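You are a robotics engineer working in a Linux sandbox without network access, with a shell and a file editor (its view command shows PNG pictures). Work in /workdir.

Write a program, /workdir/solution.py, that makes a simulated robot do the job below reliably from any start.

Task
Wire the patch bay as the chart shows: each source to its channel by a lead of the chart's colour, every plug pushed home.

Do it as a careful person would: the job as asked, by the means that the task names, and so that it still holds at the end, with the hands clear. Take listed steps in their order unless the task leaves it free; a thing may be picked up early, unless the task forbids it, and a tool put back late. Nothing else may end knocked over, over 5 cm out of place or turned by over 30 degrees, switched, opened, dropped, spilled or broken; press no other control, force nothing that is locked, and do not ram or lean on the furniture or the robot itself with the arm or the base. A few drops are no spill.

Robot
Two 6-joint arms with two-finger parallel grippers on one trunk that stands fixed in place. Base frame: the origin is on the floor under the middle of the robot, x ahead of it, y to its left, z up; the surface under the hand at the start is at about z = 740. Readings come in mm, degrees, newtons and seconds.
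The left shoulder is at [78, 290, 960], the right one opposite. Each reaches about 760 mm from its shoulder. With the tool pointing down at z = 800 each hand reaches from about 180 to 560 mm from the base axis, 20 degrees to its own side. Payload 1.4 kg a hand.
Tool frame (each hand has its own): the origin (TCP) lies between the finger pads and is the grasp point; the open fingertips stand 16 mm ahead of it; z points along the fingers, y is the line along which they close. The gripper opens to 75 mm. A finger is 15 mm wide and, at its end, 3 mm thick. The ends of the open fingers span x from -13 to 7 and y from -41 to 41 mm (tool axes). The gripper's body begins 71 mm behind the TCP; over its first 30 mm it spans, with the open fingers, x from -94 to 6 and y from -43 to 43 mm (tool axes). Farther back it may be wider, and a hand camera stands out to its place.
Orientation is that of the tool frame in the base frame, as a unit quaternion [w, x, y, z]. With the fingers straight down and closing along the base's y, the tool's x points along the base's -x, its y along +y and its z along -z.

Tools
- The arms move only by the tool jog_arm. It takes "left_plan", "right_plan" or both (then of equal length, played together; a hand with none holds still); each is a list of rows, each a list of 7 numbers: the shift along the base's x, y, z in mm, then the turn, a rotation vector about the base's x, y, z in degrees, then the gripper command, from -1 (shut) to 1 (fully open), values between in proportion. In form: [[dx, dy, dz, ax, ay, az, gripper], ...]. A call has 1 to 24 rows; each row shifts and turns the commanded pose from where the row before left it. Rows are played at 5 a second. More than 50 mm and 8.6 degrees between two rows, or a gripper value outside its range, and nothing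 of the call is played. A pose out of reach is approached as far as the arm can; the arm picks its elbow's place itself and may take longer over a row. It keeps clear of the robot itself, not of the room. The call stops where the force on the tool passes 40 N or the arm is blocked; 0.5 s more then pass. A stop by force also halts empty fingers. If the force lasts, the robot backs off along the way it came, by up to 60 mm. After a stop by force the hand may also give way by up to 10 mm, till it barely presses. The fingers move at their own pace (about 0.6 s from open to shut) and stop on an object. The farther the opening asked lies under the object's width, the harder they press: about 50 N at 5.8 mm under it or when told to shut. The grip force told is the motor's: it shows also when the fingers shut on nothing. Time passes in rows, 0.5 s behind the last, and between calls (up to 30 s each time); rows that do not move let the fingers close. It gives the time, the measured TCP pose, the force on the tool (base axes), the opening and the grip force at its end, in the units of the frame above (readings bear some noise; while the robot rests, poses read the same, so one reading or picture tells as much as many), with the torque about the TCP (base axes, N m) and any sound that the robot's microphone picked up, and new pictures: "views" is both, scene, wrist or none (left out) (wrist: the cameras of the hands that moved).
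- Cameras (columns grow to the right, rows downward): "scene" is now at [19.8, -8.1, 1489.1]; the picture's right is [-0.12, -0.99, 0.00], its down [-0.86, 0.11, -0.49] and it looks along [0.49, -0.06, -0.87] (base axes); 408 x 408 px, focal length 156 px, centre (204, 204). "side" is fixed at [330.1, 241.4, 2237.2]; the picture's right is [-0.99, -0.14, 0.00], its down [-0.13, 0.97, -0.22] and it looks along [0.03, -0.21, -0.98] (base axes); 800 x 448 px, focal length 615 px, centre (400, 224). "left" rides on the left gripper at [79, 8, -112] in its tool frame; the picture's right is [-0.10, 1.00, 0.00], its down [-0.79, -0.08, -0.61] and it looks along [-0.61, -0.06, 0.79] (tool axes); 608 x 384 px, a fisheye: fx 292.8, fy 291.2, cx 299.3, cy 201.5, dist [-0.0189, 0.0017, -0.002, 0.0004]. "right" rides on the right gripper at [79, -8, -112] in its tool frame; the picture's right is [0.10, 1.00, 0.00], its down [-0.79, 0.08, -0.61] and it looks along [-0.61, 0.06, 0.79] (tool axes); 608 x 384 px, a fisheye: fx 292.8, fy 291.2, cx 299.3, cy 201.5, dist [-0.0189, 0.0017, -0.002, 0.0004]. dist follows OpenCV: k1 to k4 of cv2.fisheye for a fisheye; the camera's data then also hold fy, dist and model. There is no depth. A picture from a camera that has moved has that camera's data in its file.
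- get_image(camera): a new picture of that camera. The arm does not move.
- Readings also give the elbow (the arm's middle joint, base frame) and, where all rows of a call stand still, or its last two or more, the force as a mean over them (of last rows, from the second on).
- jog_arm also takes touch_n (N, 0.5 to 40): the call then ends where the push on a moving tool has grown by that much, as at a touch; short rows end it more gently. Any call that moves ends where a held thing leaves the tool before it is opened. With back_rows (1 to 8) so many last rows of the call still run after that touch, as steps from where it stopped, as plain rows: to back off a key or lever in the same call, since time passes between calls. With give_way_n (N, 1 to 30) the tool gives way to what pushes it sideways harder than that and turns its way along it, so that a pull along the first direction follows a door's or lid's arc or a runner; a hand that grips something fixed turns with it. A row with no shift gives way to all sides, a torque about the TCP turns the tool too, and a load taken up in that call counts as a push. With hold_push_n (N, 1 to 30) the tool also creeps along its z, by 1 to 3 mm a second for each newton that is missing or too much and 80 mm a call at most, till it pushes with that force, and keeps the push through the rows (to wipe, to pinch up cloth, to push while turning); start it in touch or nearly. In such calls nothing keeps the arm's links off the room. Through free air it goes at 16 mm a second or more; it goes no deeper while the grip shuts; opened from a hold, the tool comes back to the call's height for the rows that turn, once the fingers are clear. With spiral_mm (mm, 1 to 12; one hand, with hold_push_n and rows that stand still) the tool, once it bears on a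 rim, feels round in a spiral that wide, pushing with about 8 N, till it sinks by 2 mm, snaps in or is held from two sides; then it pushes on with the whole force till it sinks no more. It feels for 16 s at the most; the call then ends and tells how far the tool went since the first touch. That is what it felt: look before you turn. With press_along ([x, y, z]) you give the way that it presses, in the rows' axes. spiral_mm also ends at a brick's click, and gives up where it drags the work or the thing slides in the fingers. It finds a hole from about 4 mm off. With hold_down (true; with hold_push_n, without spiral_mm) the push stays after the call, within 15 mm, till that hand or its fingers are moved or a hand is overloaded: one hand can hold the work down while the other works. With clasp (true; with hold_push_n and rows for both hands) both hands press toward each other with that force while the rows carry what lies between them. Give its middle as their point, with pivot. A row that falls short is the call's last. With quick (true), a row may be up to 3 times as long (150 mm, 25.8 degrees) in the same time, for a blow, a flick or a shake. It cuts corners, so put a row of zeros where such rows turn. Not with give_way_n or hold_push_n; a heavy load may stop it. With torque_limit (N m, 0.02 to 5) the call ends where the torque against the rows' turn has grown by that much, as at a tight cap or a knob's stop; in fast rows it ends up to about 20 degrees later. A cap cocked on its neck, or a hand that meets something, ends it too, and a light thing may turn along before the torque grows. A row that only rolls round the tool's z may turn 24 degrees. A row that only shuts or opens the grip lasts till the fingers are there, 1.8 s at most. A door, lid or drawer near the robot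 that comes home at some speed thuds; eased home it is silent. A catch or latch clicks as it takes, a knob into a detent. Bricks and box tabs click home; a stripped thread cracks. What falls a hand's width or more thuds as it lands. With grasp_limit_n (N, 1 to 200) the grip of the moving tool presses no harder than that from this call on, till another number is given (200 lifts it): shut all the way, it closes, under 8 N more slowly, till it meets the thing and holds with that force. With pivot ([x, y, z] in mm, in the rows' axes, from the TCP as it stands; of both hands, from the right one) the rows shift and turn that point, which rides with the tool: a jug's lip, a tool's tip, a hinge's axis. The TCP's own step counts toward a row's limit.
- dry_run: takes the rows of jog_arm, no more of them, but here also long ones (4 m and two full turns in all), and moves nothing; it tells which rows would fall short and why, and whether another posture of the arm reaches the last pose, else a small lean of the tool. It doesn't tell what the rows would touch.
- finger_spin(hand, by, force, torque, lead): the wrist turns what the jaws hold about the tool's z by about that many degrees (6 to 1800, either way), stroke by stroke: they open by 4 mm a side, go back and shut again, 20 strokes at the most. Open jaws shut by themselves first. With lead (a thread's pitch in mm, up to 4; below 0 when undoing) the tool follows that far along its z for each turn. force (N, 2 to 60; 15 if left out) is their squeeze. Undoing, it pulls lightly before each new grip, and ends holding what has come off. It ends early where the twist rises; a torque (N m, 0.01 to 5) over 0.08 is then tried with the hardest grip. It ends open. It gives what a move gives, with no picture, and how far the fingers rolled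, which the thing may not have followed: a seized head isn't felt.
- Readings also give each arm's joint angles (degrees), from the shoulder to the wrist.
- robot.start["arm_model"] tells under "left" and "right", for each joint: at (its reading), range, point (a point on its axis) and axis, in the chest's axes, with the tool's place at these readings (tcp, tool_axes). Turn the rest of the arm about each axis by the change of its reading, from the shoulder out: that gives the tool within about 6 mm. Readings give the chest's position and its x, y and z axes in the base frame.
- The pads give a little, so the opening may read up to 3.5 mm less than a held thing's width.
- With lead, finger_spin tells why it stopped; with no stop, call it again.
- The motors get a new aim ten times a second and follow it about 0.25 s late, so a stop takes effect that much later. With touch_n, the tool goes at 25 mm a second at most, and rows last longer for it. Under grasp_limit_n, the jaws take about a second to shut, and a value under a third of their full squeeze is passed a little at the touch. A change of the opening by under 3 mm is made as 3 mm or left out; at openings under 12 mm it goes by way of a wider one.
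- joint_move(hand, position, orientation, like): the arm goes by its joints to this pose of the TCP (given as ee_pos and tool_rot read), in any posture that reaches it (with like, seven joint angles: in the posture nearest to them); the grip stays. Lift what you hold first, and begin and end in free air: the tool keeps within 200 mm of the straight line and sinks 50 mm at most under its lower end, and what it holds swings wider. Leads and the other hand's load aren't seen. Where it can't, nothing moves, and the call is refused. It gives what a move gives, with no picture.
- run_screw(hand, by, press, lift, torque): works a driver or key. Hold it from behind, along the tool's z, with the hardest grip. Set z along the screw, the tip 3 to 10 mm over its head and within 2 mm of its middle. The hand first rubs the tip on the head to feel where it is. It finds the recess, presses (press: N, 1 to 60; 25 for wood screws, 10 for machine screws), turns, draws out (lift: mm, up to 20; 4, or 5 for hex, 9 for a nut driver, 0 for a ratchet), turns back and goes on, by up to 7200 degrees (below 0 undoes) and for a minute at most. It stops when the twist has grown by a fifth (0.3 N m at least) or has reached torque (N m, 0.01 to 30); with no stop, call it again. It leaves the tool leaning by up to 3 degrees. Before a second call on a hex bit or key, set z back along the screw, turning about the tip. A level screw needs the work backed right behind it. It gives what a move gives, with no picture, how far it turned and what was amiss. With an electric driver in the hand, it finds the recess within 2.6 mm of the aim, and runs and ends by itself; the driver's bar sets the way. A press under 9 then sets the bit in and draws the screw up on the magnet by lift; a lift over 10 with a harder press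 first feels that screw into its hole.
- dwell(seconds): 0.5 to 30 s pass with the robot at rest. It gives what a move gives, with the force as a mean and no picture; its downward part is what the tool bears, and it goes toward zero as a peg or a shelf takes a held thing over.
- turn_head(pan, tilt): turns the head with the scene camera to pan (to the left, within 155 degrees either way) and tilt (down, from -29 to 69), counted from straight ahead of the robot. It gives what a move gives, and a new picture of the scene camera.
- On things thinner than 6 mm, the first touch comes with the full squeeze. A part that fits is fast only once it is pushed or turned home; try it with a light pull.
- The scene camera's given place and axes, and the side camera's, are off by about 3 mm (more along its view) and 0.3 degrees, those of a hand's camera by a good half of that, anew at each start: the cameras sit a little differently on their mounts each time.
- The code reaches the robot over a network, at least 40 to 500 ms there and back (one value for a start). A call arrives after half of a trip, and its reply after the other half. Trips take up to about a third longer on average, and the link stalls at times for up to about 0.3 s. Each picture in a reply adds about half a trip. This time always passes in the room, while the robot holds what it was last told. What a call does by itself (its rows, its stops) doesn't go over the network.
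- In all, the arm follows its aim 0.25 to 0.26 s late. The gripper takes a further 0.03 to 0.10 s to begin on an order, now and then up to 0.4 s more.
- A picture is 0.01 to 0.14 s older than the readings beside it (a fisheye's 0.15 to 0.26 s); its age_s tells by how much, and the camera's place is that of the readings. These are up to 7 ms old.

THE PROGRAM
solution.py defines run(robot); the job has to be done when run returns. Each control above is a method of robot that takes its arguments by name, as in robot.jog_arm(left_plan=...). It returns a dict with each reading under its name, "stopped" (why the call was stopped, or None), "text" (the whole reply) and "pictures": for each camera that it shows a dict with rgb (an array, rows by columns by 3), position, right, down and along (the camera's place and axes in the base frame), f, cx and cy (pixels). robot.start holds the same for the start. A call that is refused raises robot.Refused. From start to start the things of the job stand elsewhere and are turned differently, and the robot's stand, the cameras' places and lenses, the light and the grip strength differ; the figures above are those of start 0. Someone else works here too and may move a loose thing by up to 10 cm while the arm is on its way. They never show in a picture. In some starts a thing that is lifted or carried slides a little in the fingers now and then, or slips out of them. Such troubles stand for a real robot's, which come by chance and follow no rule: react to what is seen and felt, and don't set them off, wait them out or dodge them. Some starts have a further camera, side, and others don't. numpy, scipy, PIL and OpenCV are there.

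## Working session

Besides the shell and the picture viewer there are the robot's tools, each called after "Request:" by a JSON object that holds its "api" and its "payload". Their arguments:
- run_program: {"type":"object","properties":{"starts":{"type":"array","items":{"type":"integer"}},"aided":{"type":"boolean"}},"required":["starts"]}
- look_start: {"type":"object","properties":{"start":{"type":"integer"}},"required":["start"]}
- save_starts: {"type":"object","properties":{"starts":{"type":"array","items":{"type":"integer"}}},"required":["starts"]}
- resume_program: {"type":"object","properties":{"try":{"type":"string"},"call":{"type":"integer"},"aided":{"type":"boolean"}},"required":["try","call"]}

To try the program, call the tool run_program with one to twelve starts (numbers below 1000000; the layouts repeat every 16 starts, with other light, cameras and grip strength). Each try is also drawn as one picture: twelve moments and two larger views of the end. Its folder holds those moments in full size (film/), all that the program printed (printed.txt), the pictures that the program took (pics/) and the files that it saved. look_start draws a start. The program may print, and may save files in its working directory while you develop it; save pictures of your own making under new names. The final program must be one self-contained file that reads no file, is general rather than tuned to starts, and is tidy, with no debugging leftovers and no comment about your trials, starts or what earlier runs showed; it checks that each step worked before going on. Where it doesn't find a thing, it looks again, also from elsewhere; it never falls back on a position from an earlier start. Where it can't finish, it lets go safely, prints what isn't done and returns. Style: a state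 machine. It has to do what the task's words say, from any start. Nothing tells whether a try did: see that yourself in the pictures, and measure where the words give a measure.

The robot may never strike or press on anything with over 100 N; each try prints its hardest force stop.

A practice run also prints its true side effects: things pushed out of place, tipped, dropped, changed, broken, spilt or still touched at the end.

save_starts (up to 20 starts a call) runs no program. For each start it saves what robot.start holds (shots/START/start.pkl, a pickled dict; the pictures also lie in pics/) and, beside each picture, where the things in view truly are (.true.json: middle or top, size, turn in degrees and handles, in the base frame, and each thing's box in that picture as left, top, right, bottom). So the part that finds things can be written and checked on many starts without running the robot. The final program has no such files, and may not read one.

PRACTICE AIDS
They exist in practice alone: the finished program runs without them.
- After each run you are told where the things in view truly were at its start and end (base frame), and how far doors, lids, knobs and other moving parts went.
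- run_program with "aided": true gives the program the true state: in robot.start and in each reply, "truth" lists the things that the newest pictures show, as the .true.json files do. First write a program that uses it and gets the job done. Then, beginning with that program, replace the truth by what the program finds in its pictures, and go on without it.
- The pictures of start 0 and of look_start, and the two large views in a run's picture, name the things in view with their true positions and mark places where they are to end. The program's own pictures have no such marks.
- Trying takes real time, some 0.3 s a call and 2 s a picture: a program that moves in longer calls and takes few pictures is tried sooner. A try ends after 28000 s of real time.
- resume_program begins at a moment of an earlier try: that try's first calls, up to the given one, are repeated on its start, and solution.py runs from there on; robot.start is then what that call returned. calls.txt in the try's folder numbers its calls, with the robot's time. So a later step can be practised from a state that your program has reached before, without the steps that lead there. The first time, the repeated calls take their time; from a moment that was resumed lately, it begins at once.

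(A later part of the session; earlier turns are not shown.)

Request:
{"api": "run_program", "payload": {"starts": [480,481,483,484,485,487,488,490,491,492,494,495]}}

```text
start 480: the program ran to its end; ended at 2194 s after 834 calls; force stops 1, the hardest at 40 N; side effects: none; picture: runs/025_start480/film.png
truly, at the start (base frame, mm): red patch lead middle [504.0, 341.0, 743.0]; red patch plug middle [540.0, 241.0, 747.0], turned 129.0 degrees; red patch plug middle [501.0, 234.0, 747.0], turned 145.0 degrees; red patch lead middle [337.0, -376.0, 743.0]; red patch plug middle [333.0, -269.0, 747.0], turned 132.0 degrees; red patch plug middle [294.0, -278.0, 747.0], turned 159.0 degrees; red patch lead middle [636.0, -510.0, 743.0]; red patch plug middle [659.0, -406.0, 747.0], turned 117.0 degrees; red patch plug middle [620.0, -404.0, 747.0], turned 144.0 degrees; blue patch lead middle [337.0, 304.0, 743.0]; blue patch plug middle [335.0, 197.0, 747.0], turned 0.0 degrees; blue patch plug middle [296.0, 205.0, 747.0], turned 110.0 degrees; blue patch lead middle [541.0, -471.0, 743.0]; blue patch plug middle [562.0, -367.0, 747.0], turned 15.0 degrees; blue patch plug middle [522.0, -366.0, 747.0], turned 108.0 degrees; blue patch lead middle [392.0, -82.0, 743.0]
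truly, at the end (base frame, mm): red patch lead middle [383.0, 68.0, 777.0]; red patch plug middle [485.0, 90.0, 810.0], turned 92.0 degrees; red patch plug middle [485.0, 46.0, 774.0], turned 90.0 degrees; red patch lead middle [383.0, 40.0, 777.0]; red patch plug middle [485.0, 2.0, 810.0], turned -88.0 degrees; red patch plug middle [485.0, 90.0, 774.0], turned -89.0 degrees; red patch lead middle [387.0, 2.0, 776.0]; red patch plug middle [485.0, 46.0, 810.0], turned 91.0 degrees; red patch plug middle [485.0, -42.0, 774.0], turned 91.0 degrees; blue patch lead middle [389.0, -41.0, 791.0]; blue patch plug middle [485.0, -86.0, 810.0], turned 90.0 degrees; blue patch plug middle [485.0, 2.0, 774.0], turned -89.0 degrees; blue patch lead middle [392.0, -167.0, 781.0]; blue patch plug middle [485.0, -130.0, 810.0], turned 88.0 degrees; blue patch plug middle [485.0, -217.0, 774.0], turned 88.0 degrees; blue patch lead middle [389.0, -71.0, 768.0]
167 PICK: the red plug sits badly in the fingers
214 SEAT: the right arm: stopped in row 8 (right hand): the force on the tool passed its limit at 40 N (the readings are from after the stop); the commanded pose is now the measured one
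500 PICK: the yellow plug sits badly in the fingers
575 SEAT: the right arm: stopped in row 10 (right hand): the arm was blocked; the commanded pose is now the measured one
627 PICK: the fingers didn't close on the plug alone
834 The bay is wired as the chart shows.

start 481: the program ran to its end; ended at 2127 s after 784 calls; force stops 1, the hardest at 40 N; side effects: none; picture: runs/025_start481/film.png
truly, at the start (base frame, mm): red patch lead middle [426.0, 184.0, 743.0]; red patch plug middle [405.0, 87.0, 747.0], turned 150.0 degrees; red patch plug middle [366.0, 94.0, 747.0], turned -6.0 degrees; red patch lead middle [319.0, -396.0, 743.0]; red patch plug middle [284.0, -295.0, 747.0], turned 157.0 degrees; red patch plug middle [249.0, -315.0, 747.0], turned 135.0 degrees; red patch lead middle [571.0, -467.0, 743.0]; red patch plug middle [617.0, -370.0, 747.0], turned 112.0 degrees; red patch plug middle [578.0, -360.0, 747.0], turned 90.0 degrees; blue patch lead middle [303.0, 188.0, 743.0]; blue patch plug middle [282.0, 83.0, 747.0], turned -10.0 degrees; blue patch plug middle [245.0, 98.0, 747.0], turned 100.0 degrees; blue patch lead middle [503.0, -485.0, 743.0]; blue patch plug middle [499.0, -378.0, 747.0], turned 35.0 degrees; blue patch plug middle [460.0, -387.0, 747.0], turned 90.0 degrees; blue patch lead middle [395.0, -260.0, 743.0]
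truly, at the end (base frame, mm): red patch lead middle [360.0, 14.0, 770.0]; red patch plug middle [460.0, 46.0, 810.0], turned 91.0 degrees; red patch plug middle [456.0, -42.0, 774.0], turned 88.0 degrees; red patch lead middle [360.0, 76.0, 792.0]; red patch plug middle [460.0, 46.0, 774.0], turned 87.0 degrees; red patch plug middle [461.0, 90.0, 810.0], turned 86.0 degrees; red patch lead middle [358.0, 45.0, 775.0]; red patch plug middle [458.0, 2.0, 810.0], turned 66.0 degrees; red patch plug middle [461.0, 90.0, 774.0], turned -92.0 degrees; blue patch lead middle [354.0, -91.0, 775.0]; blue patch plug middle [456.0, -42.0, 810.0], turned 91.0 degrees; blue patch plug middle [452.0, -130.0, 774.0], turned 88.0 degrees; blue patch lead middle [368.0, -54.0, 775.0]; blue patch plug middle [454.0, -86.0, 810.0], turned 87.0 degrees; blue patch plug middle [458.0, 2.0, 774.0], turned 75.0 degrees; blue patch lead middle [351.0, -166.0, 770.0]
96 PICK: the yellow plug sits badly in the fingers
349 SEAT: the left arm: stopped in row 7 (left hand): the force on the tool passed its limit at 40 N (the readings are from after the stop); the commanded pose is now the measured one
731 PICK: the red plug sits badly in the fingers
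784 The bay is wired as the chart shows.

start 483: the program ran to its end; ended at 2169 s after 753 calls; force stops 1, the hardest at 40 N; side effects: none; picture: runs/025_start483/film.png
truly, at the start (base frame, mm): red patch lead middle [514.0, 350.0, 743.0]; red patch plug middle [540.0, 247.0, 747.0], turned 50.0 degrees; red patch plug middle [500.0, 244.0, 747.0], turned 168.0 degrees; red patch lead middle [329.0, -291.0, 743.0]; red patch plug middle [369.0, -191.0, 747.0], turned 108.0 degrees; red patch plug middle [330.0, -184.0, 747.0], turned 135.0 degrees; red patch lead middle [625.0, -451.0, 743.0]; red patch plug middle [667.0, -353.0, 747.0], turned 106.0 degrees; red patch plug middle [628.0, -344.0, 747.0], turned 133.0 degrees; blue patch lead middle [385.0, 324.0, 743.0]; blue patch plug middle [382.0, 218.0, 747.0], turned -7.0 degrees; blue patch plug middle [343.0, 224.0, 747.0], turned 155.0 degrees; blue patch lead middle [542.0, -421.0, 743.0]; blue patch plug middle [553.0, -315.0, 747.0], turned 20.0 degrees; blue patch plug middle [514.0, -318.0, 747.0], turned 113.0 degrees; blue patch lead middle [334.0, -35.0, 743.0]
truly, at the end (base frame, mm): red patch lead middle [387.0, 114.0, 774.0]; red patch plug middle [487.0, 137.0, 810.0], turned 94.0 degrees; red patch plug middle [488.0, 93.0, 774.0], turned 91.0 degrees; red patch lead middle [394.0, 44.0, 779.0]; red patch plug middle [488.0, 93.0, 810.0], turned 90.0 degrees; red patch plug middle [490.0, 5.0, 774.0], turned 91.0 degrees; red patch lead middle [392.0, 88.0, 775.0]; red patch plug middle [487.0, 137.0, 774.0], turned 91.0 degrees; red patch plug middle [489.0, 49.0, 810.0], turned -75.0 degrees; blue patch lead middle [394.0, 2.0, 787.0];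 blue patch plug middle [491.0, -39.0, 810.0], turned 91.0 degrees; blue patch plug middle [489.0, 49.0, 774.0], turned -88.0 degrees; blue patch lead middle [398.0, -126.0, 781.0]; blue patch plug middle [492.0, -83.0, 810.0], turned 90.0 degrees; blue patch plug middle [493.0, -171.0, 774.0], turned -88.0 degrees; blue patch lead middle [397.0, -23.0, 767.0]
486 SEAT: the right arm: stopped in row 8 (right hand): the force on the tool passed its limit at 40 N (the readings are from after the stop); the commanded pose is now the measured one
520 SEAT: the right arm: stopped in row 17 (right hand): the arm was blocked; the commanded pose is now the measured one
753 The bay is wired as the chart shows.

start 484: the program ran to its end; ended at 2371 s after 915 calls; force stops 1, the hardest at 42 N; side effects: none; picture: runs/025_start484/film.png
truly, at the start (base frame, mm): red patch lead middle [423.0, 119.0, 743.0]; red patch plug middle [427.0, 12.0, 747.0], turned 67.0 degrees; red patch plug middle [387.0, 19.0, 747.0], turned 137.0 degrees; red patch lead middle [302.0, -432.0, 743.0]; red patch plug middle [322.0, -327.0, 747.0], turned 119.0 degrees; red patch plug middle [282.0, -327.0, 747.0], turned 145.0 degrees; red patch lead middle [574.0, -537.0, 743.0]; red patch plug middle [627.0, -444.0, 747.0], turned 104.0 degrees; red patch plug middle [590.0, -431.0, 747.0], turned 112.0 degrees; blue patch lead middle [320.0, 231.0, 743.0]; blue patch plug middle [360.0, 132.0, 747.0], turned 23.0 degrees; blue patch plug middle [321.0, 124.0, 747.0], turned 133.0 degrees; blue patch lead middle [518.0, -530.0, 743.0]; blue patch plug middle [545.0, -427.0, 747.0], turned 10.0 degrees; blue patch plug middle [506.0, -424.0, 747.0], turned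 108.0 degrees; blue patch lead middle [407.0, -241.0, 743.0]
truly, at the end (base frame, mm): red patch lead middle [399.0, -60.0, 771.0]; red patch plug middle [495.0, -12.0, 810.0], turned 94.0 degrees; red patch plug middle [500.0, -100.0, 774.0], turned 93.0 degrees; red patch lead middle [395.0, -23.0, 776.0]; red patch plug middle [497.0, -56.0, 810.0], turned -84.0 degrees; red patch plug middle [493.0, 32.0, 774.0], turned -87.0 degrees; red patch lead middle [395.0, 14.0, 786.0]; red patch plug middle [493.0, 32.0, 810.0], turned -82.0 degrees; red patch plug middle [495.0, -12.0, 774.0], turned -87.0 degrees; blue patch lead middle [406.0, -112.0, 778.0]; blue patch plug middle [502.0, -144.0, 810.0], turned 94.0 degrees; blue patch plug middle [498.0, -56.0, 774.0], turned 98.0 degrees; blue patch lead middle [411.0, -232.0, 782.0]; blue patch plug middle [504.0, -188.0, 810.0], turned 93.0 degrees; blue patch plug middle [508.0, -276.0, 774.0], turned 91.0 degrees; blue patch lead middle [401.0, -147.0, 774.0]
493 SHOVE: the left arm: stopped in row 3 (right hand): the held thing left the tool; the commanded pose is now the measured one
507 PICK: the right arm: the arm can't take that pose from this posture
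518 PICK: the right arm: the arm can't take that pose from this posture
530 PICK: the fingers didn't close on the plug alone
535 RECOVER: the right arm: joint 4 at its end (1 is at the shoulder)
915 The bay is wired as the chart shows.

start 485: the program ran to its end; ended at 1976 s after 740 calls; force stops 0; side effects: none; picture: runs/025_start485/film.png
truly, at the start (base frame, mm): red patch lead middle [510.0, 418.0, 743.0]; red patch plug middle [538.0, 315.0, 747.0], turned 124.0 degrees; red patch plug middle [498.0, 312.0, 747.0], turned 141.0 degrees; red patch lead middle [291.0, -333.0, 743.0]; red patch plug middle [333.0, -234.0, 747.0], turned 106.0 degrees; red patch plug middle [294.0, -226.0, 747.0], turned 133.0 degrees; red patch lead middle [663.0, -409.0, 743.0]; red patch plug middle [657.0, -302.0, 747.0], turned 133.0 degrees; red patch plug middle [618.0, -312.0, 747.0], turned 160.0 degrees; blue patch lead middle [343.0, 351.0, 743.0]; blue patch plug middle [356.0, 245.0, 747.0], turned 8.0 degrees; blue patch plug middle [316.0, 247.0, 747.0], turned 118.0 degrees; blue patch lead middle [539.0, -402.0, 743.0]; blue patch plug middle [560.0, -297.0, 747.0], turned 15.0 degrees; blue patch plug middle [520.0, -297.0, 747.0], turned 108.0 degrees; blue patch lead middle [395.0, -113.0, 743.0]
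truly, at the end (base frame, mm): red patch lead middle [360.0, 119.0, 787.0]; red patch plug middle [460.0, 93.0, 810.0], turned 95.0 degrees; red patch plug middle [452.0, 180.0, 774.0], turned 96.0 degrees; red patch lead middle [357.0, 132.0, 782.0]; red patch plug middle [456.0, 136.0, 774.0], turned 95.0 degrees; red patch plug middle [452.0, 180.0, 810.0], turned 95.0 degrees; red patch lead middle [366.0, 82.0, 779.0]; red patch plug middle [456.0, 136.0, 810.0], turned 94.0 degrees; red patch plug middle [465.0, 49.0, 774.0], turned 95.0 degrees; blue patch lead middle [369.0, 38.0, 786.0]; blue patch plug middle [469.0, 5.0, 810.0], turned 96.0 degrees; blue patch plug middle [461.0, 93.0, 774.0], turned -84.0 degrees; blue patch lead middle [383.0, -88.0, 781.0]; blue patch plug middle [473.0, -39.0, 810.0], turned 95.0 degrees; blue patch plug middle [481.0, -126.0, 774.0], turned 94.0 degrees; blue patch lead middle [375.0, 17.0, 767.0]
556 SEAT: the right arm: stopped in row 17 (right hand): the arm was blocked; the commanded pose is now the measured one
695 SEAT: the right arm: stopped in row 17 (right hand): the arm was blocked; the commanded pose is now the measured one
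740 The bay is wired as the chart shows.

start 487: the program ran to its end; ended at 2514 s after 827 calls; force stops 2, the hardest at 48 N; side effects: none; picture: runs/025_start487/film.png
truly, at the start (base frame, mm): red patch lead middle [544.0, 391.0, 744.0]; red patch plug middle [551.0, 282.0, 747.0], turned 53.0 degrees; red patch plug middle [518.0, 291.0, 747.0], turned -122.0 degrees; red patch lead middle [339.0, -335.0, 743.0]; red patch plug middle [374.0, -233.0, 747.0], turned 111.0 degrees; red patch plug middle [334.0, -227.0, 747.0], turned 137.0 degrees; red patch lead middle [673.0, -410.0, 743.0]; red patch plug middle [639.0, -308.0, 747.0], turned 148.0 degrees; red patch plug middle [604.0, -328.0, 747.0], turned 174.0 degrees; blue patch lead middle [268.0, 282.0, 743.0]; blue patch plug middle [333.0, 196.0, 747.0], turned -156.0 degrees; blue patch plug middle [297.0, 179.0, 747.0], turned -156.0 degrees; blue patch lead middle [535.0, -459.0, 743.0]; blue patch plug middle [554.0, -354.0, 747.0], turned 16.0 degrees; blue patch plug middle [514.0, -355.0, 747.0], turned 109.0 degrees; blue patch lead middle [347.0, -53.0, 743.0]
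truly, at the end (base frame, mm): red patch lead middle [383.0, 92.0, 784.0]; red patch plug middle [481.0, 136.0, 774.0], turned 84.0 degrees; red patch plug middle [474.0, 49.0, 810.0], turned -92.0 degrees; red patch lead middle [381.0, 62.0, 777.0]; red patch plug middle [477.0, 92.0, 810.0], turned 84.0 degrees; red patch plug middle [470.0, 5.0, 774.0], turned -94.0 degrees; red patch lead middle [222.0, -211.0, 612.0]; red patch plug middle [234.0, -222.0, 438.0], turned 61.0 degrees; red patch plug middle [280.0, -189.0, 758.0], turned 88.0 degrees; blue patch lead middle [358.0, -115.0, 781.0]; blue patch plug middle [464.0, -83.0, 810.0], turned -99.0 degrees; blue patch plug middle [457.0, -171.0, 774.0], turned -95.0 degrees; blue patch lead middle [373.0, -28.0, 783.0]; blue patch plug middle [471.0, 5.0, 810.0], turned 85.0 degrees; blue patch plug middle [464.0, -83.0, 774.0], turned 84.0 degrees; blue patch lead middle [375.0, 0.0, 766.0]
184 SEAT: the left arm: stopped in row 14 (left hand): the force on the tool passed its limit at 40 N (the readings are from after the stop); the commanded pose is now the measured one
196 SHOVE: the left arm: stopped in row 3 (left hand): the force on the tool passed its limit at 48 N (the readings are from after the stop); the commanded pose is now the measured one
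402 PICK: the red plug isn't where it was
513 PICK: the red plug isn't where it was
548 PICK: the red plug isn't where it was
827 Not done: source 1 lacks its red plug; channel 2 lacks its red plug

start 488: the program ran to its end; ended at 2125 s after 800 calls; force stops 0; side effects: none; picture: runs/025_start488/film.png
truly, at the start (base frame, mm): red patch lead middle [482.0, 315.0, 743.0]; red patch plug middle [495.0, 209.0, 747.0], turned 116.0 degrees; red patch plug middle [455.0, 212.0, 747.0], turned 132.0 degrees; red patch lead middle [272.0, -364.0, 743.0]; red patch plug middle [329.0, -273.0, 747.0], turned 98.0 degrees; red patch plug middle [292.0, -259.0, 747.0], turned 124.0 degrees; red patch lead middle [560.0, -495.0, 743.0]; red patch plug middle [614.0, -402.0, 747.0], turned 100.0 degrees; red patch plug middle [577.0, -389.0, 747.0], turned 126.0 degrees; blue patch lead middle [271.0, 193.0, 743.0]; blue patch plug middle [307.0, 92.0, 747.0], turned 21.0 degrees; blue patch plug middle [267.0, 86.0, 747.0], turned 131.0 degrees; blue patch lead middle [477.0, -487.0, 743.0]; blue patch plug middle [505.0, -384.0, 747.0], turned 11.0 degrees; blue patch plug middle [465.0, -381.0, 747.0], turned 104.0 degrees; blue patch lead middle [371.0, -68.0, 743.0]
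truly, at the end (base frame, mm): red patch lead middle [353.0, 59.0, 777.0]; red patch plug middle [453.0, 84.0, 810.0], turned 91.0 degrees; red patch plug middle [455.0, 40.0, 774.0], turned 92.0 degrees; red patch lead middle [360.0, -9.0, 779.0]; red patch plug middle [454.0, 40.0, 810.0], turned 89.0 degrees; red patch plug middle [457.0, -48.0, 774.0], turned 92.0 degrees; red patch lead middle [353.0, 31.0, 776.0]; red patch plug middle [456.0, -4.0, 810.0], turned -86.0 degrees; red patch plug middle [453.0, 84.0, 774.0], turned -88.0 degrees; blue patch lead middle [362.0, -53.0, 784.0]; blue patch plug middle [458.0, -92.0, 810.0], turned 92.0 degrees; blue patch plug middle [456.0, -4.0, 774.0], turned 92.0 degrees; blue patch lead middle [367.0, -175.0, 780.0]; blue patch plug middle [459.0, -136.0, 810.0], turned 91.0 degrees; blue patch plug middle [461.0, -224.0, 774.0], turned 90.0 degrees; blue patch lead middle [364.0, -77.0, 767.0]
161 PICK: the left arm: the arm can't take that pose from this posture
468 PICK: the yellow plug sits badly in the fingers
632 PICK: the left arm: the arm would meet the robot's body
639 PICK: the left arm: the arm would meet the robot's body
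646 PICK: the left arm: the arm would meet the robot's body
800 The bay is wired as the chart shows.

start 490: the program ran to its end; ended at 2643 s after 873 calls; force stops 2, the hardest at 40 N; side effects: none; picture: runs/025_start490/film.png
truly, at the start (base frame, mm): red patch lead middle [524.0, 401.0, 747.0]; red patch plug middle [567.0, 307.0, 747.0], turned -151.0 degrees; red patch plug middle [528.0, 300.0, 748.0], turned -162.0 degrees; red patch lead middle [445.0, -248.0, 743.0]; red patch plug middle [453.0, -141.0, 747.0], turned 126.0 degrees; red patch plug middle [413.0, -145.0, 747.0], turned 132.0 degrees; red patch lead middle [663.0, -417.0, 743.0]; red patch plug middle [677.0, -309.0, 747.0], turned 23.0 degrees; red patch plug middle [645.0, -313.0, 747.0], turned 7.0 degrees; blue patch lead middle [379.0, 346.0, 745.0]; blue patch plug middle [384.0, 240.0, 747.0], turned 174.0 degrees; blue patch plug middle [353.0, 242.0, 747.0], turned 175.0 degrees; blue patch lead middle [575.0, -373.0, 743.0]; blue patch plug middle [595.0, -268.0, 747.0], turned 12.0 degrees; blue patch plug middle [555.0, -268.0, 747.0], turned 110.0 degrees; blue patch lead middle [399.0, -20.0, 743.0]
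truly, at the end (base frame, mm): red patch lead middle [417.0, 124.0, 776.0]; red patch plug middle [519.0, 95.0, 810.0], turned -85.0 degrees; red patch plug middle [512.0, 183.0, 774.0], turned -84.0 degrees; red patch lead middle [424.0, 82.0, 779.0]; red patch plug middle [515.0, 139.0, 810.0], turned 94.0 degrees; red patch plug middle [522.0, 51.0, 774.0], turned 95.0 degrees; red patch lead middle [412.0, 154.0, 779.0]; red patch plug middle [512.0, 183.0, 810.0], turned 95.0 degrees; red patch plug middle [515.0, 139.0, 774.0], turned 94.0 degrees; blue patch lead middle [427.0, 41.0, 786.0]; blue patch plug middle [525.0, 7.0, 810.0], turned 95.0 degrees; blue patch plug middle [519.0, 95.0, 774.0], turned -85.0 degrees; blue patch lead middle [438.0, -84.0, 780.0]; blue patch plug middle [529.0, -37.0, 810.0], turned 71.0 degrees; blue patch plug middle [535.0, -124.0, 774.0], turned 88.0 degrees; blue patch lead middle [431.0, 16.0, 766.0]
60 SEAT: the right arm: stopped in row 17 (right hand): the arm was blocked; the commanded pose is now the measured one
140 SEAT: the right arm: stopped in row 8 (right hand): the force on the tool passed its limit at 40 N (the readings are from after the stop); the commanded pose is now the measured one
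271 PICK: the blue plug isn't where it was
303 SEAT: the right arm: stopped in row 8 (right hand): the force on the tool passed its limit at 40 N (the readings are from after the stop); the commanded pose is now the measured one
337 SEAT: the right arm: stopped in row 10 (right hand): the arm was blocked; the commanded pose is now the measured one
873 The bay is wired as the chart shows.

start 491: the program ran to its end; ended at 2218 s after 856 calls; force stops 1, the hardest at 40 N; side effects: none; picture: runs/025_start491/film.png
truly, at the start (base frame, mm): red patch lead middle [541.0, 205.0, 743.0]; red patch plug middle [551.0, 99.0, 747.0], turned 115.0 degrees; red patch plug middle [511.0, 102.0, 747.0], turned 131.0 degrees; red patch lead middle [293.0, -464.0, 743.0]; red patch plug middle [354.0, -376.0, 747.0], turned 95.0 degrees; red patch plug middle [317.0, -360.0, 747.0], turned 121.0 degrees; red patch lead middle [681.0, -596.0, 743.0]; red patch plug middle [686.0, -489.0, 747.0], turned 127.0 degrees; red patch plug middle [647.0, -494.0, 747.0], turned 154.0 degrees; blue patch lead middle [382.0, 93.0, 747.0]; blue patch plug middle [384.0, -15.0, 747.0], turned 169.0 degrees; blue patch plug middle [345.0, -8.0, 747.0], turned 169.0 degrees; blue patch lead middle [549.0, -599.0, 743.0]; blue patch plug middle [566.0, -493.0, 747.0], turned 17.0 degrees; blue patch plug middle [526.0, -494.0, 747.0], turned 111.0 degrees; blue patch lead middle [395.0, -231.0, 743.0]
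truly, at the end (base frame, mm): red patch lead middle [364.0, -48.0, 777.0]; red patch plug middle [464.0, -22.0, 810.0], turned 91.0 degrees; red patch plug middle [466.0, -66.0, 774.0], turned 92.0 degrees; red patch lead middle [369.0, -114.0, 770.0]; red patch plug middle [469.0, -154.0, 774.0], turned -88.0 degrees; red patch plug middle [466.0, -66.0, 810.0], turned -86.0 degrees; red patch lead middle [368.0, -72.0, 775.0]; red patch plug middle [464.0, -23.0, 774.0], turned 92.0 degrees; red patch plug middle [468.0, -110.0, 810.0], turned 91.0 degrees; blue patch lead middle [374.0, -202.0, 769.0]; blue patch plug middle [469.0, -154.0, 810.0], turned -90.0 degrees; blue patch plug middle [472.0, -242.0, 774.0], turned 92.0 degrees; blue patch lead middle [384.0, -175.0, 777.0]; blue patch plug middle [471.0, -198.0, 810.0], turned 92.0 degrees; blue patch plug middle [468.0, -111.0, 774.0], turned 91.0 degrees; blue patch lead middle [374.0, -288.0, 775.0]
375 SEAT: the right arm: stopped in row 12 (right hand): the force on the tool passed its limit at 40 N (the readings are from after the stop); the commanded pose is now the measured one
427 SEAT: the left arm: the arm can't take that pose from this posture
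430 RECOVER: the left arm: the arm can't take that pose from this posture
433 RECOVER: the left arm: the arm can't take that pose from this posture
437 RECOVER: the left arm: the arm can't take that pose from this posture
856 The bay is wired as the chart shows.

start 492: the program ran to its end; ended at 2313 s after 869 calls; force stops 2, the hardest at 40 N; side effects: none; picture: runs/025_start492/film.png
truly, at the start (base frame, mm): red patch lead middle [510.0, 365.0, 743.0]; red patch plug middle [539.0, 262.0, 747.0], turned 124.0 degrees; red patch plug middle [499.0, 259.0, 747.0], turned 141.0 degrees; red patch lead middle [392.0, -408.0, 743.0]; red patch plug middle [388.0, -301.0, 747.0], turned 150.0 degrees; red patch plug middle [349.0, -310.0, 747.0], turned 162.0 degrees; red patch lead middle [610.0, -446.0, 743.0]; red patch plug middle [623.0, -339.0, 747.0], turned 123.0 degrees; red patch plug middle [583.0, -342.0, 747.0], turned 149.0 degrees; blue patch lead middle [339.0, 335.0, 743.0]; blue patch plug middle [369.0, 232.0, 747.0], turned 18.0 degrees; blue patch plug middle [329.0, 228.0, 747.0], turned 127.0 degrees; blue patch lead middle [515.0, -431.0, 743.0]; blue patch plug middle [541.0, -327.0, 747.0], turned 13.0 degrees; blue patch plug middle [501.0, -325.0, 747.0], turned 106.0 degrees; blue patch lead middle [366.0, -78.0, 743.0]
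truly, at the end (base frame, mm): red patch lead middle [385.0, 79.0, 777.0]; red patch plug middle [492.0, 102.0, 810.0], turned 80.0 degrees; red patch plug middle [475.0, 16.0, 774.0], turned 78.0 degrees; red patch lead middle [397.0, 148.0, 779.0]; red patch plug middle [501.0, 146.0, 810.0], turned 77.0 degrees; red patch plug middle [491.0, 103.0, 774.0], turned 78.0 degrees; red patch lead middle [397.0, 117.0, 781.0]; red patch plug middle [484.0, 59.0, 810.0], turned 80.0 degrees; red patch plug middle [501.0, 145.0, 774.0], turned -102.0 degrees; blue patch lead middle [368.0, -6.0, 772.0]; blue patch plug middle [475.0, 16.0, 810.0], turned 80.0 degrees; blue patch plug middle [457.0, -70.0, 774.0], turned 78.0 degrees; blue patch lead middle [375.0, 30.0, 773.0]; blue patch plug middle [466.0, -27.0, 810.0], turned -100.0 degrees; blue patch plug middle [483.0, 59.0, 774.0], turned -101.0 degrees; blue patch lead middle [350.0, -88.0, 776.0]
519 SEAT: the left arm: stopped in row 14 (left hand): the force on the tool passed its limit at 40 N (the readings are from after the stop); the commanded pose is now the measured one
640 PICK: the left arm: the arm can't take that pose from this posture
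656 PICK: the left arm: the arm can't take that pose from this posture
700 SEAT: the left arm: stopped in row 11 (left hand): the arm was blocked; the commanded pose is now the measured one
734 SEAT: the left arm: stopped in row 11 (left hand): the arm was blocked; the commanded pose is now the measured one
869 The bay is wired as the chart shows.

start 494: the program ran to its end; ended at 2075 s after 751 calls; force stops 0; side effects: none; picture: runs/025_start494/film.png
truly, at the start (base frame, mm): red patch lead middle [521.0, 255.0, 743.0]; red patch plug middle [537.0, 150.0, 747.0], turned 117.0 degrees; red patch plug middle [497.0, 151.0, 747.0], turned 134.0 degrees; red patch lead middle [356.0, -462.0, 743.0]; red patch plug middle [358.0, -355.0, 747.0], turned 133.0 degrees; red patch plug middle [319.0, -362.0, 747.0], turned 141.0 degrees; red patch lead middle [670.0, -539.0, 743.0]; red patch plug middle [654.0, -433.0, 747.0], turned 138.0 degrees; red patch plug middle [617.0, -446.0, 747.0], turned 165.0 degrees; blue patch lead middle [281.0, 154.0, 743.0]; blue patch plug middle [342.0, 66.0, 747.0], turned 36.0 degrees; blue patch plug middle [306.0, 50.0, 747.0], turned 172.0 degrees; blue patch lead middle [508.0, -577.0, 745.0]; blue patch plug middle [555.0, -487.0, 747.0], turned 160.0 degrees; blue patch plug middle [526.0, -468.0, 747.0], turned -15.0 degrees; blue patch lead middle [400.0, -312.0, 743.0]
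truly, at the end (base frame, mm): red patch lead middle [378.0, 11.0, 776.0]; red patch plug middle [478.0, 38.0, 810.0], turned 93.0 degrees; red patch plug middle [480.0, -6.0, 774.0], turned 92.0 degrees; red patch lead middle [380.0, -18.0, 773.0]; red patch plug middle [482.0, -50.0, 810.0], turned -84.0 degrees; red patch plug middle [478.0, 38.0, 774.0], turned -87.0 degrees; red patch lead middle [387.0, -46.0, 784.0]; red patch plug middle [480.0, -6.0, 810.0], turned 92.0 degrees; red patch plug middle [483.0, -94.0, 774.0], turned -88.0 degrees; blue patch lead middle [387.0, -141.0, 769.0]; blue patch plug middle [483.0, -94.0, 810.0], turned 95.0 degrees; blue patch plug middle [487.0, -182.0, 774.0], turned 93.0 degrees; blue patch lead middle [388.0, -100.0, 775.0]; blue patch plug middle [482.0, -50.0, 774.0], turned 93.0 degrees; blue patch plug middle [485.0, -138.0, 810.0], turned 90.0 degrees; blue patch lead middle [388.0, -227.0, 774.0]
616 PICK: the yellow plug isn't where it was
751 The bay is wired as the chart shows.

start 495: the program ran to its end; ended at 1902 s after 729 calls; force stops 0; side effects: none; picture: runs/025_start495/film.png
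truly, at the start (base frame, mm): red patch lead middle [403.0, 229.0, 743.0]; red patch plug middle [449.0, 132.0, 747.0], turned 135.0 degrees; red patch plug middle [410.0, 122.0, 747.0], turned 150.0 degrees; red patch lead middle [325.0, -327.0, 743.0]; red patch plug middle [355.0, -224.0, 747.0], turned 114.0 degrees; red patch plug middle [315.0, -221.0, 747.0], turned 140.0 degrees; red patch lead middle [673.0, -441.0, 743.0]; red patch plug middle [714.0, -342.0, 747.0], turned 107.0 degrees; red patch plug middle [675.0, -334.0, 747.0], turned 134.0 degrees; blue patch lead middle [328.0, 347.0, 743.0]; blue patch plug middle [360.0, 245.0, 747.0], turned 19.0 degrees; blue patch plug middle [321.0, 240.0, 747.0], turned 129.0 degrees; blue patch lead middle [515.0, -455.0, 743.0]; blue patch plug middle [538.0, -350.0, 747.0], turned 14.0 degrees; blue patch plug middle [498.0, -349.0, 747.0], turned 107.0 degrees; blue patch lead middle [409.0, -93.0, 743.0]
truly, at the end (base frame, mm): red patch lead middle [401.0, 51.0, 772.0]; red patch plug middle [503.0, 88.0, 810.0], turned 88.0 degrees; red patch plug middle [497.0, 1.0, 774.0], turned 87.0 degrees; red patch lead middle [401.0, 89.0, 776.0]; red patch plug middle [500.0, 44.0, 810.0], turned -90.0 degrees; red patch plug middle [506.0, 132.0, 774.0], turned -93.0 degrees; red patch lead middle [403.0, 117.0, 775.0]; red patch plug middle [503.0, 88.0, 774.0], turned -94.0 degrees; red patch plug middle [506.0, 132.0, 810.0], turned -95.0 degrees; blue patch lead middle [402.0, 3.0, 781.0]; blue patch plug middle [494.0, -43.0, 810.0], turned 87.0 degrees; blue patch plug middle [500.0, 44.0, 774.0], turned -94.0 degrees; blue patch lead middle [394.0, -121.0, 782.0]; blue patch plug middle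 [491.0, -88.0, 810.0], turned 85.0 degrees; blue patch plug middle [485.0, -175.0, 774.0], turned -93.0 degrees; blue patch lead middle [394.0, -33.0, 775.0]
571 SEAT: the right arm: stopped in row 17 (right hand): the arm was blocked; the commanded pose is now the measured one
729 The bay is wired as the chart shows.
```

```bash
cd /workdir && cp -r src work/src_v25 && ls -la runs/025_*/log.pkl; python3 work/sum.py 025 487 490 492 484 | cut -c1-600
```

```text
-rw-r--r-- 1 agent agent 67910418 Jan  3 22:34 runs/025_start480/log.pkl
-rw-r--r-- 1 agent agent 73451117 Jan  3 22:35 runs/025_start481/log.pkl
-rw-r--r-- 1 agent agent 64617341 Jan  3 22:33 runs/025_start483/log.pkl
-rw-r--r-- 1 agent agent 80537273 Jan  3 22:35 runs/025_start484/log.pkl
-rw-r--r-- 1 agent agent 67206308 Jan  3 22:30 runs/025_start485/log.pkl
-rw-r--r-- 1 agent agent 80883614 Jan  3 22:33 runs/025_start487/log.pkl
-rw-r--r-- 1 agent agent 78848188 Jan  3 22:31 runs/025_start488/log.pkl
-rw-r--r-- 1 agent agent 85164669 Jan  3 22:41 runs/025_start490/log.pkl
-rw-r--r-- 1 agent agent 75433716 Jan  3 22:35 runs/025_start491/log.pkl
-rw-r--r-- 1 agent agent 73591149 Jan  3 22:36 runs/025_start492/log.pkl
-rw-r--r-- 1 agent agent 74080540 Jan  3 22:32 runs/025_start494/log.pkl
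-rw-r--r-- 1 agent agent 70537077 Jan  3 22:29 runs/025_start495/log.pkl
== 025_start484 
  [23] L6r+0 (-99,-3,114)g0,-10>(-112,156,62) e3 s21/30/33 D30 mate(-138,102,75) [59] U4r+0 (-138,102,75) e3 s22/30/36 D31 
  [89] L5l+0 (-63,340,-90)>(-106,200,62) held(x-1 p-0.5 b4.4) e4 s24/34/35 D30 mate(-137,133,70) [125] U7r+0 (-137,133,70) e3 s21/24/27/27/27 D24 D24 D27 D28 s30 s33/34 D30 
  [198] L4l-47 (-106,166,-97)>(-123,149,60) held(x1 p0.2 b3.8) e5 s23/34/35 D32 D31 mate(-136,174,73) [235] U2r+0 (-136,174,73) e5 s31/33 D30 
  [267] L3l+0 (-179,268,-79)>(-90,288,62) held(x5 p1.8 b3.3) e3 s28/36/36 D30 mate(-118,232,63) [301] U5r+0 (-118,232,63) e2 s23/28/32/34 D30 
  [334] U3r+0 (-172,-193,89)g0,-20>(-120,193,60) e6 s32/33 D30 mate(-117,212,66) [371] L1l+0 (-117,212,66)g0,-20 e3 s28/37 D31 
  [399] L7r+47 (-117,-184,96)g0,-20>(-90,-288,-62) e6 s22/32/32 D29 D31 mate(-115,-249,-69) [441] U9r+0 (-115,-249,-69) bot(8 q0.8) e3 s22/24/29/30 D27 D28 !!493:SHOVE: the left arm: stopped in row 3 (right hand): the held thing lef!! D30 
  [501] L8r+0 (10,-297,88)g0,-20>(-90,-332,-62) bot(10 q0.6) !!507:PICK: the right arm: the arm can't take that pose from this posture!! 
  [512] L8r+0 (16,-294,67)>(-90,-332,-62) bot(8 q0.7) !!518:PICK: the right arm: the arm can't take that pose from this posture!! 
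  [523] L8r+0 (53,-300,74)>(-90,-332,-62) !!530:PICK: the fingers didn't close on the plug alone!! !!535:RECOVER: the right arm: joint 4 at its end (1 is at the shoulder)!! !!536:RECOVER: the right arm: the arm can't take that pose from this posture!! 
  [542] L2l-47 SHIFTr (85,-302,75)g35,0,-10>(-90,331,62) 
  [543] L2l-47 SHIFTr (96,-303,73)g20,-7,0>(-90,331,62) held(x3 p23.9 b-2.9) !!569:SHIFT: the right arm: joint 4 at its end (1 is at the shoulder)!! !!570:RECOVER: the right arm: joint 4 at its end (1 is at the shoulder)!! !!571:RECOVER: the right arm: joint 4 at its end (1 is at the shoulder)!! !!572:RECOVER: the right arm: joint 4 at its end (1 is at the shoulder)!! !!573:RECOVER: the right arm: joint 4 at its end (1 is at the shoulder)!! !!574:RECOVER: the right arm: joint 4 at its end (1 is at the shoulder)!! 
  [580] L2l-47 (-130,208,21)g0,10>(-90,331,62) bot(10 q0.5) held(x8 p-0.3 b3.5) e6 s27/36/36 D31 D31 mate(-104,207,89) [621] U1r+47 (-104,207,89)g0,-10 bot(-8 q0.7) !!630:PICK: the right arm: the arm can't take that pose from this posture!! mate(-100,203,75) [636] U1l+0 (-100,203,75)g0,-20 e5 s28/34 D30 
  [665] L8r+0 (10,-293,67)g0,-10>(-90,-332,-62) e6 s22/26/29/29 D27 D28 D29 D30 mate(-119,-276,-66) [725] U6r+0 (-119,-276,-66) e3 s22/33 !!748:SEAT: the right arm: stopped in row 10 (right hand): the arm was block!! D31 
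  [756] U8r+0 SHIFTl (124,315,-115)g5,14,0>(-90,-332,-62) held(x5 p43.4 b-0.3) 
  [787] U8r+0 (-126,376,67)>(-90,-332,-62) !!793:PICK: the yellow plug isn't where it was!! 
  [799] U8r+0 (-121,374,64)g0,-10>(-90,-332,-62) bot(-11 q0.7) !!808:PICK: the right arm: the arm can't take that pose from this posture!! 
  [814] U8r+0 (-124,372,64)g0,10>(-90,-332,-62) !!817:PICK: the yellow plug isn't where it was!! 
  [823] U8r+0 (-125,371,64)g-7,0>(-90,-332,-62) bot(-7 q0.7) e6 s30 !!862:SEAT: the right arm: stopped in row 10 (right hand): the arm was block!! D30 mate(-128,-276,-73) [871] L9r+47 (-128,-276,-73) e3 s27/32/32 D30 D30 
  INSPECT !!915:The bay is wired as the chart shows.!! END t=2371 real=3763
== 025_start487 
  [23] L3r+0 (-126,69,81)>(-112,-111,-62) e3 s32/36 D31 mate(-115,-54,-59) [56] U5l+0 (-115,-54,-59) e3 s26/37/37 D32 
  [86] L4r+0 (-116,-209,86)>(-111,-155,-62) e3 s33/33 D31 mate(-128,-108,-63) [118] U2l+0 (-128,-108,-63) e3 s28/36 D32 
  [151] L5l-47 (-27,292,-109)g0,20>(-123,-104,-60) bot(12 q0.7) held(x-5 p-0.4 b7.0) e4 s28 !!184:SEAT: the left arm: stopped in row 14 (left hand): the force on the to!! D28 !!196:SHOVE: the left arm: stopped in row 3 (left hand): the force on the to!! D28 s36 s36/35 D31 D30 mate(-116,-124,-57) [221] U7l+0 (-116,-124,-57) e3 s26/36/37 D31 
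  [253] L6r+0 (83,-316,109)g0,-20>(-90,-243,-62) bot(9 q0.6) held(x-6 p-0.4 b6.8) e3 s32/34 D30 mate(-110,-187,-60) [296] U4l+0 (-110,-187,-60) e3 s25/31/35 D31 
  [330] U6l+0 (-158,227,-59)>(-123,-149,-60) bot(6 q0.7) bot(-6 q0.8) e3 s32/37 D31 mate(-128,-176,-67) [368] L8l+0 (-128,-176,-67) e3 s34/35 D30 
  [400] L1l+0 (26,344,-84)>(-90,376,62) !!402:PICK: the red plug isn't where it was!! 
  [408] L1l+0 (45,340,17)g0,-10>(-90,376,62) e4 s26/32/36 D32 mate(-117,306,55) [443] U3l+0 (-117,306,55) bot(3 q0.4) e9 s26/38/38 D31 
  [485] L2l-47 SHIFTr (171,-274,127)g20,7,-140>(-89,332,62) held(x-7 p-18.6 b4.6) 
  [511] L2l-47 (4,399,26)>(-89,332,62) !!513:PICK: the red plug isn't where it was!! SEARCH 
  [545] L2l-47 (-44,204,-149)g7,50>(-89,332,62) !!548:PICK: the red plug isn't where it was!! SEARCH SEARCH SEARCH 
  [632] L7r+47 SHIFTl (219,305,-62)g48,7,20>(-90,-287,-62) 
  [664] L7r+47 (4,-308,107)g0,-20>(-90,-287,-62) bot(7 q0.7) e3 s26/33/35 D29 D31 mate(-119,-262,-73) [711] U9r+0 (-119,-262,-73)g0,10 held(x5 p0.6 b4.9) e3 s23/33/34 D31 
  [739] L2l-47 SHIFTl (-181,-162,38)g20,0,-180>(-104,236,60) 
  [742] L9r+47 (-125,241,55)>(-101,-281,-60) e3 s26/33/32 D30 D30 mate(-106,-322,-57) [779] U8r+0 (-106,-322,-57) bot(12 q0.8) bot(-7 q0.8) held(x-8 p-0.4 b5.7) e3 s22/32/31 D30 
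  INSPECT !!827:Not done: source 1 lacks its red plug; channel 2 lacks its red plug!! END t=2514 real=3639
== 025_start490 
  [26] L6r+0 (-118,82,107)>(-124,61,60) bot(-9 q0.7) e3 s21/30 !!60:SEAT: the right arm: stopped in row 17 (right hand): the arm was block!! D31 mate(-131,72,64) [69] U4r+0 (-131,72,64) bot(-6 q0.6) e6 s33/32 D31 
  [108] L4r+47 (-109,-153,91)>(-112,-156,-62) e7 s22 !!140:SEAT: the right arm: stopped in row 8 (right hand): the force on the t!! D23 D29 D31 mate(-101,-134,-62) [169] U2l+0 (-101,-134,-62) e4 s29/34 D31 
  [202] L5l+0 (-7,291,-80)>(-123,-105,-60) e3 s25/34/34 D30 mate(-148,-131,-68) [238] U7l+0 (-148,-131,-68) e3 s29/32/33 D30 
  [269] L3l+0 (-134,255,-97)>(-89,288,62) !!271:PICK: the blue plug isn't where it was!! 
  [276] L7r+47 (-72,-196,37)>(-90,-288,-62) e3 s21/28 !!303:SEAT: the right arm: stopped in row 8 (right hand): the force on the t!! D30 mate(-102,-251,-61) [313] U9r+0 (-102,-251,-61) e3 s25/30 !!337:SEAT: the right arm: stopped in row 10 (right hand): the arm was block!! D31 
  [345] L8r+0 (27,-279,101)g0,-20>(-89,-332,-62) held(x-6 p-1.2 b6.5) e3 s27/30 !!373:SEAT: the right arm: stopped in row 10 (right hand): the arm was block!! D31 mate(-127,-288,-64) [382] U6r+0 (-127,-288,-64) bot(6 q0.8) e4 s27/32/31 D31 
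  [421] U8r+0 SHIFTl (160,289,-73)g48,0,10>(-89,-332,-62) 
  [452] U8r+0 (-160,-213,-75)>(-89,-332,-62) e3 s20/28 !!478:SEAT: the right arm: stopped in row 17 (right hand): the arm was block!! D31 mate(-77,-216,-91) [487] L9r+47 (-77,-216,-91)g7,40 bot(-11 q0.6) held(x5 p-0.3 b2.4) e3 s27/28/29/28 D29 D30 
  [526] L3l+0 (-124,252,-135)g0,40>(-89,288,62) bot(7 q0.8) e4 s25/34/33 D30 mate(-122,214,71) [569] U5r+0 (-122,214,71) bot(-8 q0.6) e3 s25/31/30 D30 
  [608] L1l+0 (47,307,-92)>(-90,376,62) e3 s27/35/35 D30 mate(-141,277,90) [643] U3r+0 (-141,277,90) [646] U3r+0 (-144,299,87)g0,-10 [647] U3r+0 (-141,300,90)g-7,0 bot(-8 q0.7) e3 s19/29/28 D29 D30 
  [684] L2l-47 SHIFTr (91,-331,85)g20,-14,0>(-90,332,62) held(x5 p21.8 b0.4) 
  [716] L2l-47 (-130,-231,-34)>(-90,332,62) 
  [722] L2l-47 (-113,-239,-33)g-7,0>(-90,332,62) held(x-0 p2.1 b3.8) e3 s26/28/33/34 !!755:CHECK: the bay's front doesn't show!! !!760:CHECK: the bay's front doesn't show!! D31 mate(-117,293,73) [766] U1l+0 (-117,293,73) e6 s24/30/35 D31 
  INSPECT 4:28 6:28 D31 
  INSPECT 4:28 6:27 8:28 D30 
  INSPECT 4:28 6:27 D29 D28 D29 s29 s29/30 D29 
  INSPECT 4:27 6:28 !!873:The bay is wired as the chart shows.!! END t=2643 real=4128
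== 025_start492 
  [19] U6r+0 (-144,18,115)>(-89,-244,-62) bot(6 q0.5) e3 s37/35 D31 mate(-103,-192,-61) [60] L8l+0 (-103,-192,-61) held(x-0 p3.1 b4.2) e6 s27/36/34 D31 
  [95] U8r+0 (17,-310,103)g0,-10>(-89,-331,-62) bot(8 q0.4) e6 s20/29/32/35 D30 mate(-112,-281,-67) [135] L9r+0 (-112,-281,-67) bot(7 q0.8) e3 s18/24/24/26/27 D26 D26 D25 D26 s26 s28/35 D30 
  [210] L7l+0 (96,292,-72)>(-111,111,62) e3 s24/35/35 D32 mate(-121,57,63) [245] U9r+0 (-121,57,63) bot(1 q0.5) e6 s23/29/34 D30 
  [279] L6l-47 (-164,247,-76)>(-111,155,62) held(x6 p2.1 b4.2) e4 s25/37/36 D32 D31 mate(-135,121,73) [315] U4r+0 (-135,121,73) e3 s26/35/36 D31 
  [347] L5l+0 (-93,280,-79)>(-106,200,62) e6 s26/35/37 D30 mate(-110,141,56) [384] U7r+0 (-110,141,56) e3 s24/33/32 D30 
  [417] U5r+0 (128,-294,96)g0,-10>(-123,105,60) e6 s27/36/36 D30 mate(-120,144,66) [457] L3r+0 (-120,144,66) e3 s35/36 D31 
  [490] L4l-47 (6,296,-87)g0,10>(-89,243,62) e5 s24/28 !!519:SEAT: the left arm: stopped in row 14 (left hand): the force on the to!! D28 D32 D30 mate(-114,205,65) [548] U2r+0 (-114,205,65) held(x-6 p1.2 b8.1) e16 s35/35 D31 
  [599] L1l+0 SHIFTr (174,-303,104)g20,-7,-10>(-89,376,62) held(x1 p24.3 b3.9) 
  [629] L1l+0 (-147,-239,-66)>(-89,376,62) bot(-6 q0.8) !!640:PICK: the left arm: the arm can't take that pose from this posture!! 
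  [646] L1l+0 (-139,-237,-62)g0,-10>(-89,376,62) bot(-9 q0.7) !!656:PICK: the left arm: the arm can't take that pose from this posture!! 
  [662] L1l+0 (-138,-236,-62)g-7,0>(-89,376,62) bot(-13 q0.8) held(x4 p2.3 b3.5) e5 s26/36 !!700:SEAT: the left arm: stopped in row 11 (left hand): the arm was blocked!! D31 mate(-132,333,63) [709] U3l+0 (-132,333,63) e3 s27/36 !!734:SEAT: the left arm: stopped in row 11 (left hand): the arm was blocked!! D31 
  [742] L2l-47 SHIFTr (-60,-295,106)g5,0,0>(-89,332,62) bot(7 q0.7) held(x-2 p42.0 b4.0) 
  [775] L2l-47 (-118,-267,-30)g0,-20>(-89,332,62) held(x-0 p3.6 b2.6) e3 s27/29 !!804:SEAT: the left arm: stopped in row 13 (left hand): the force on the to!! D30 mate(-114,307,67) [813] U1l+0 (-114,307,67) e12 s26/33/35 D31 
  INSPECT !!869:The bay is wired as the chart shows.!! END t=2313 real=3850
```

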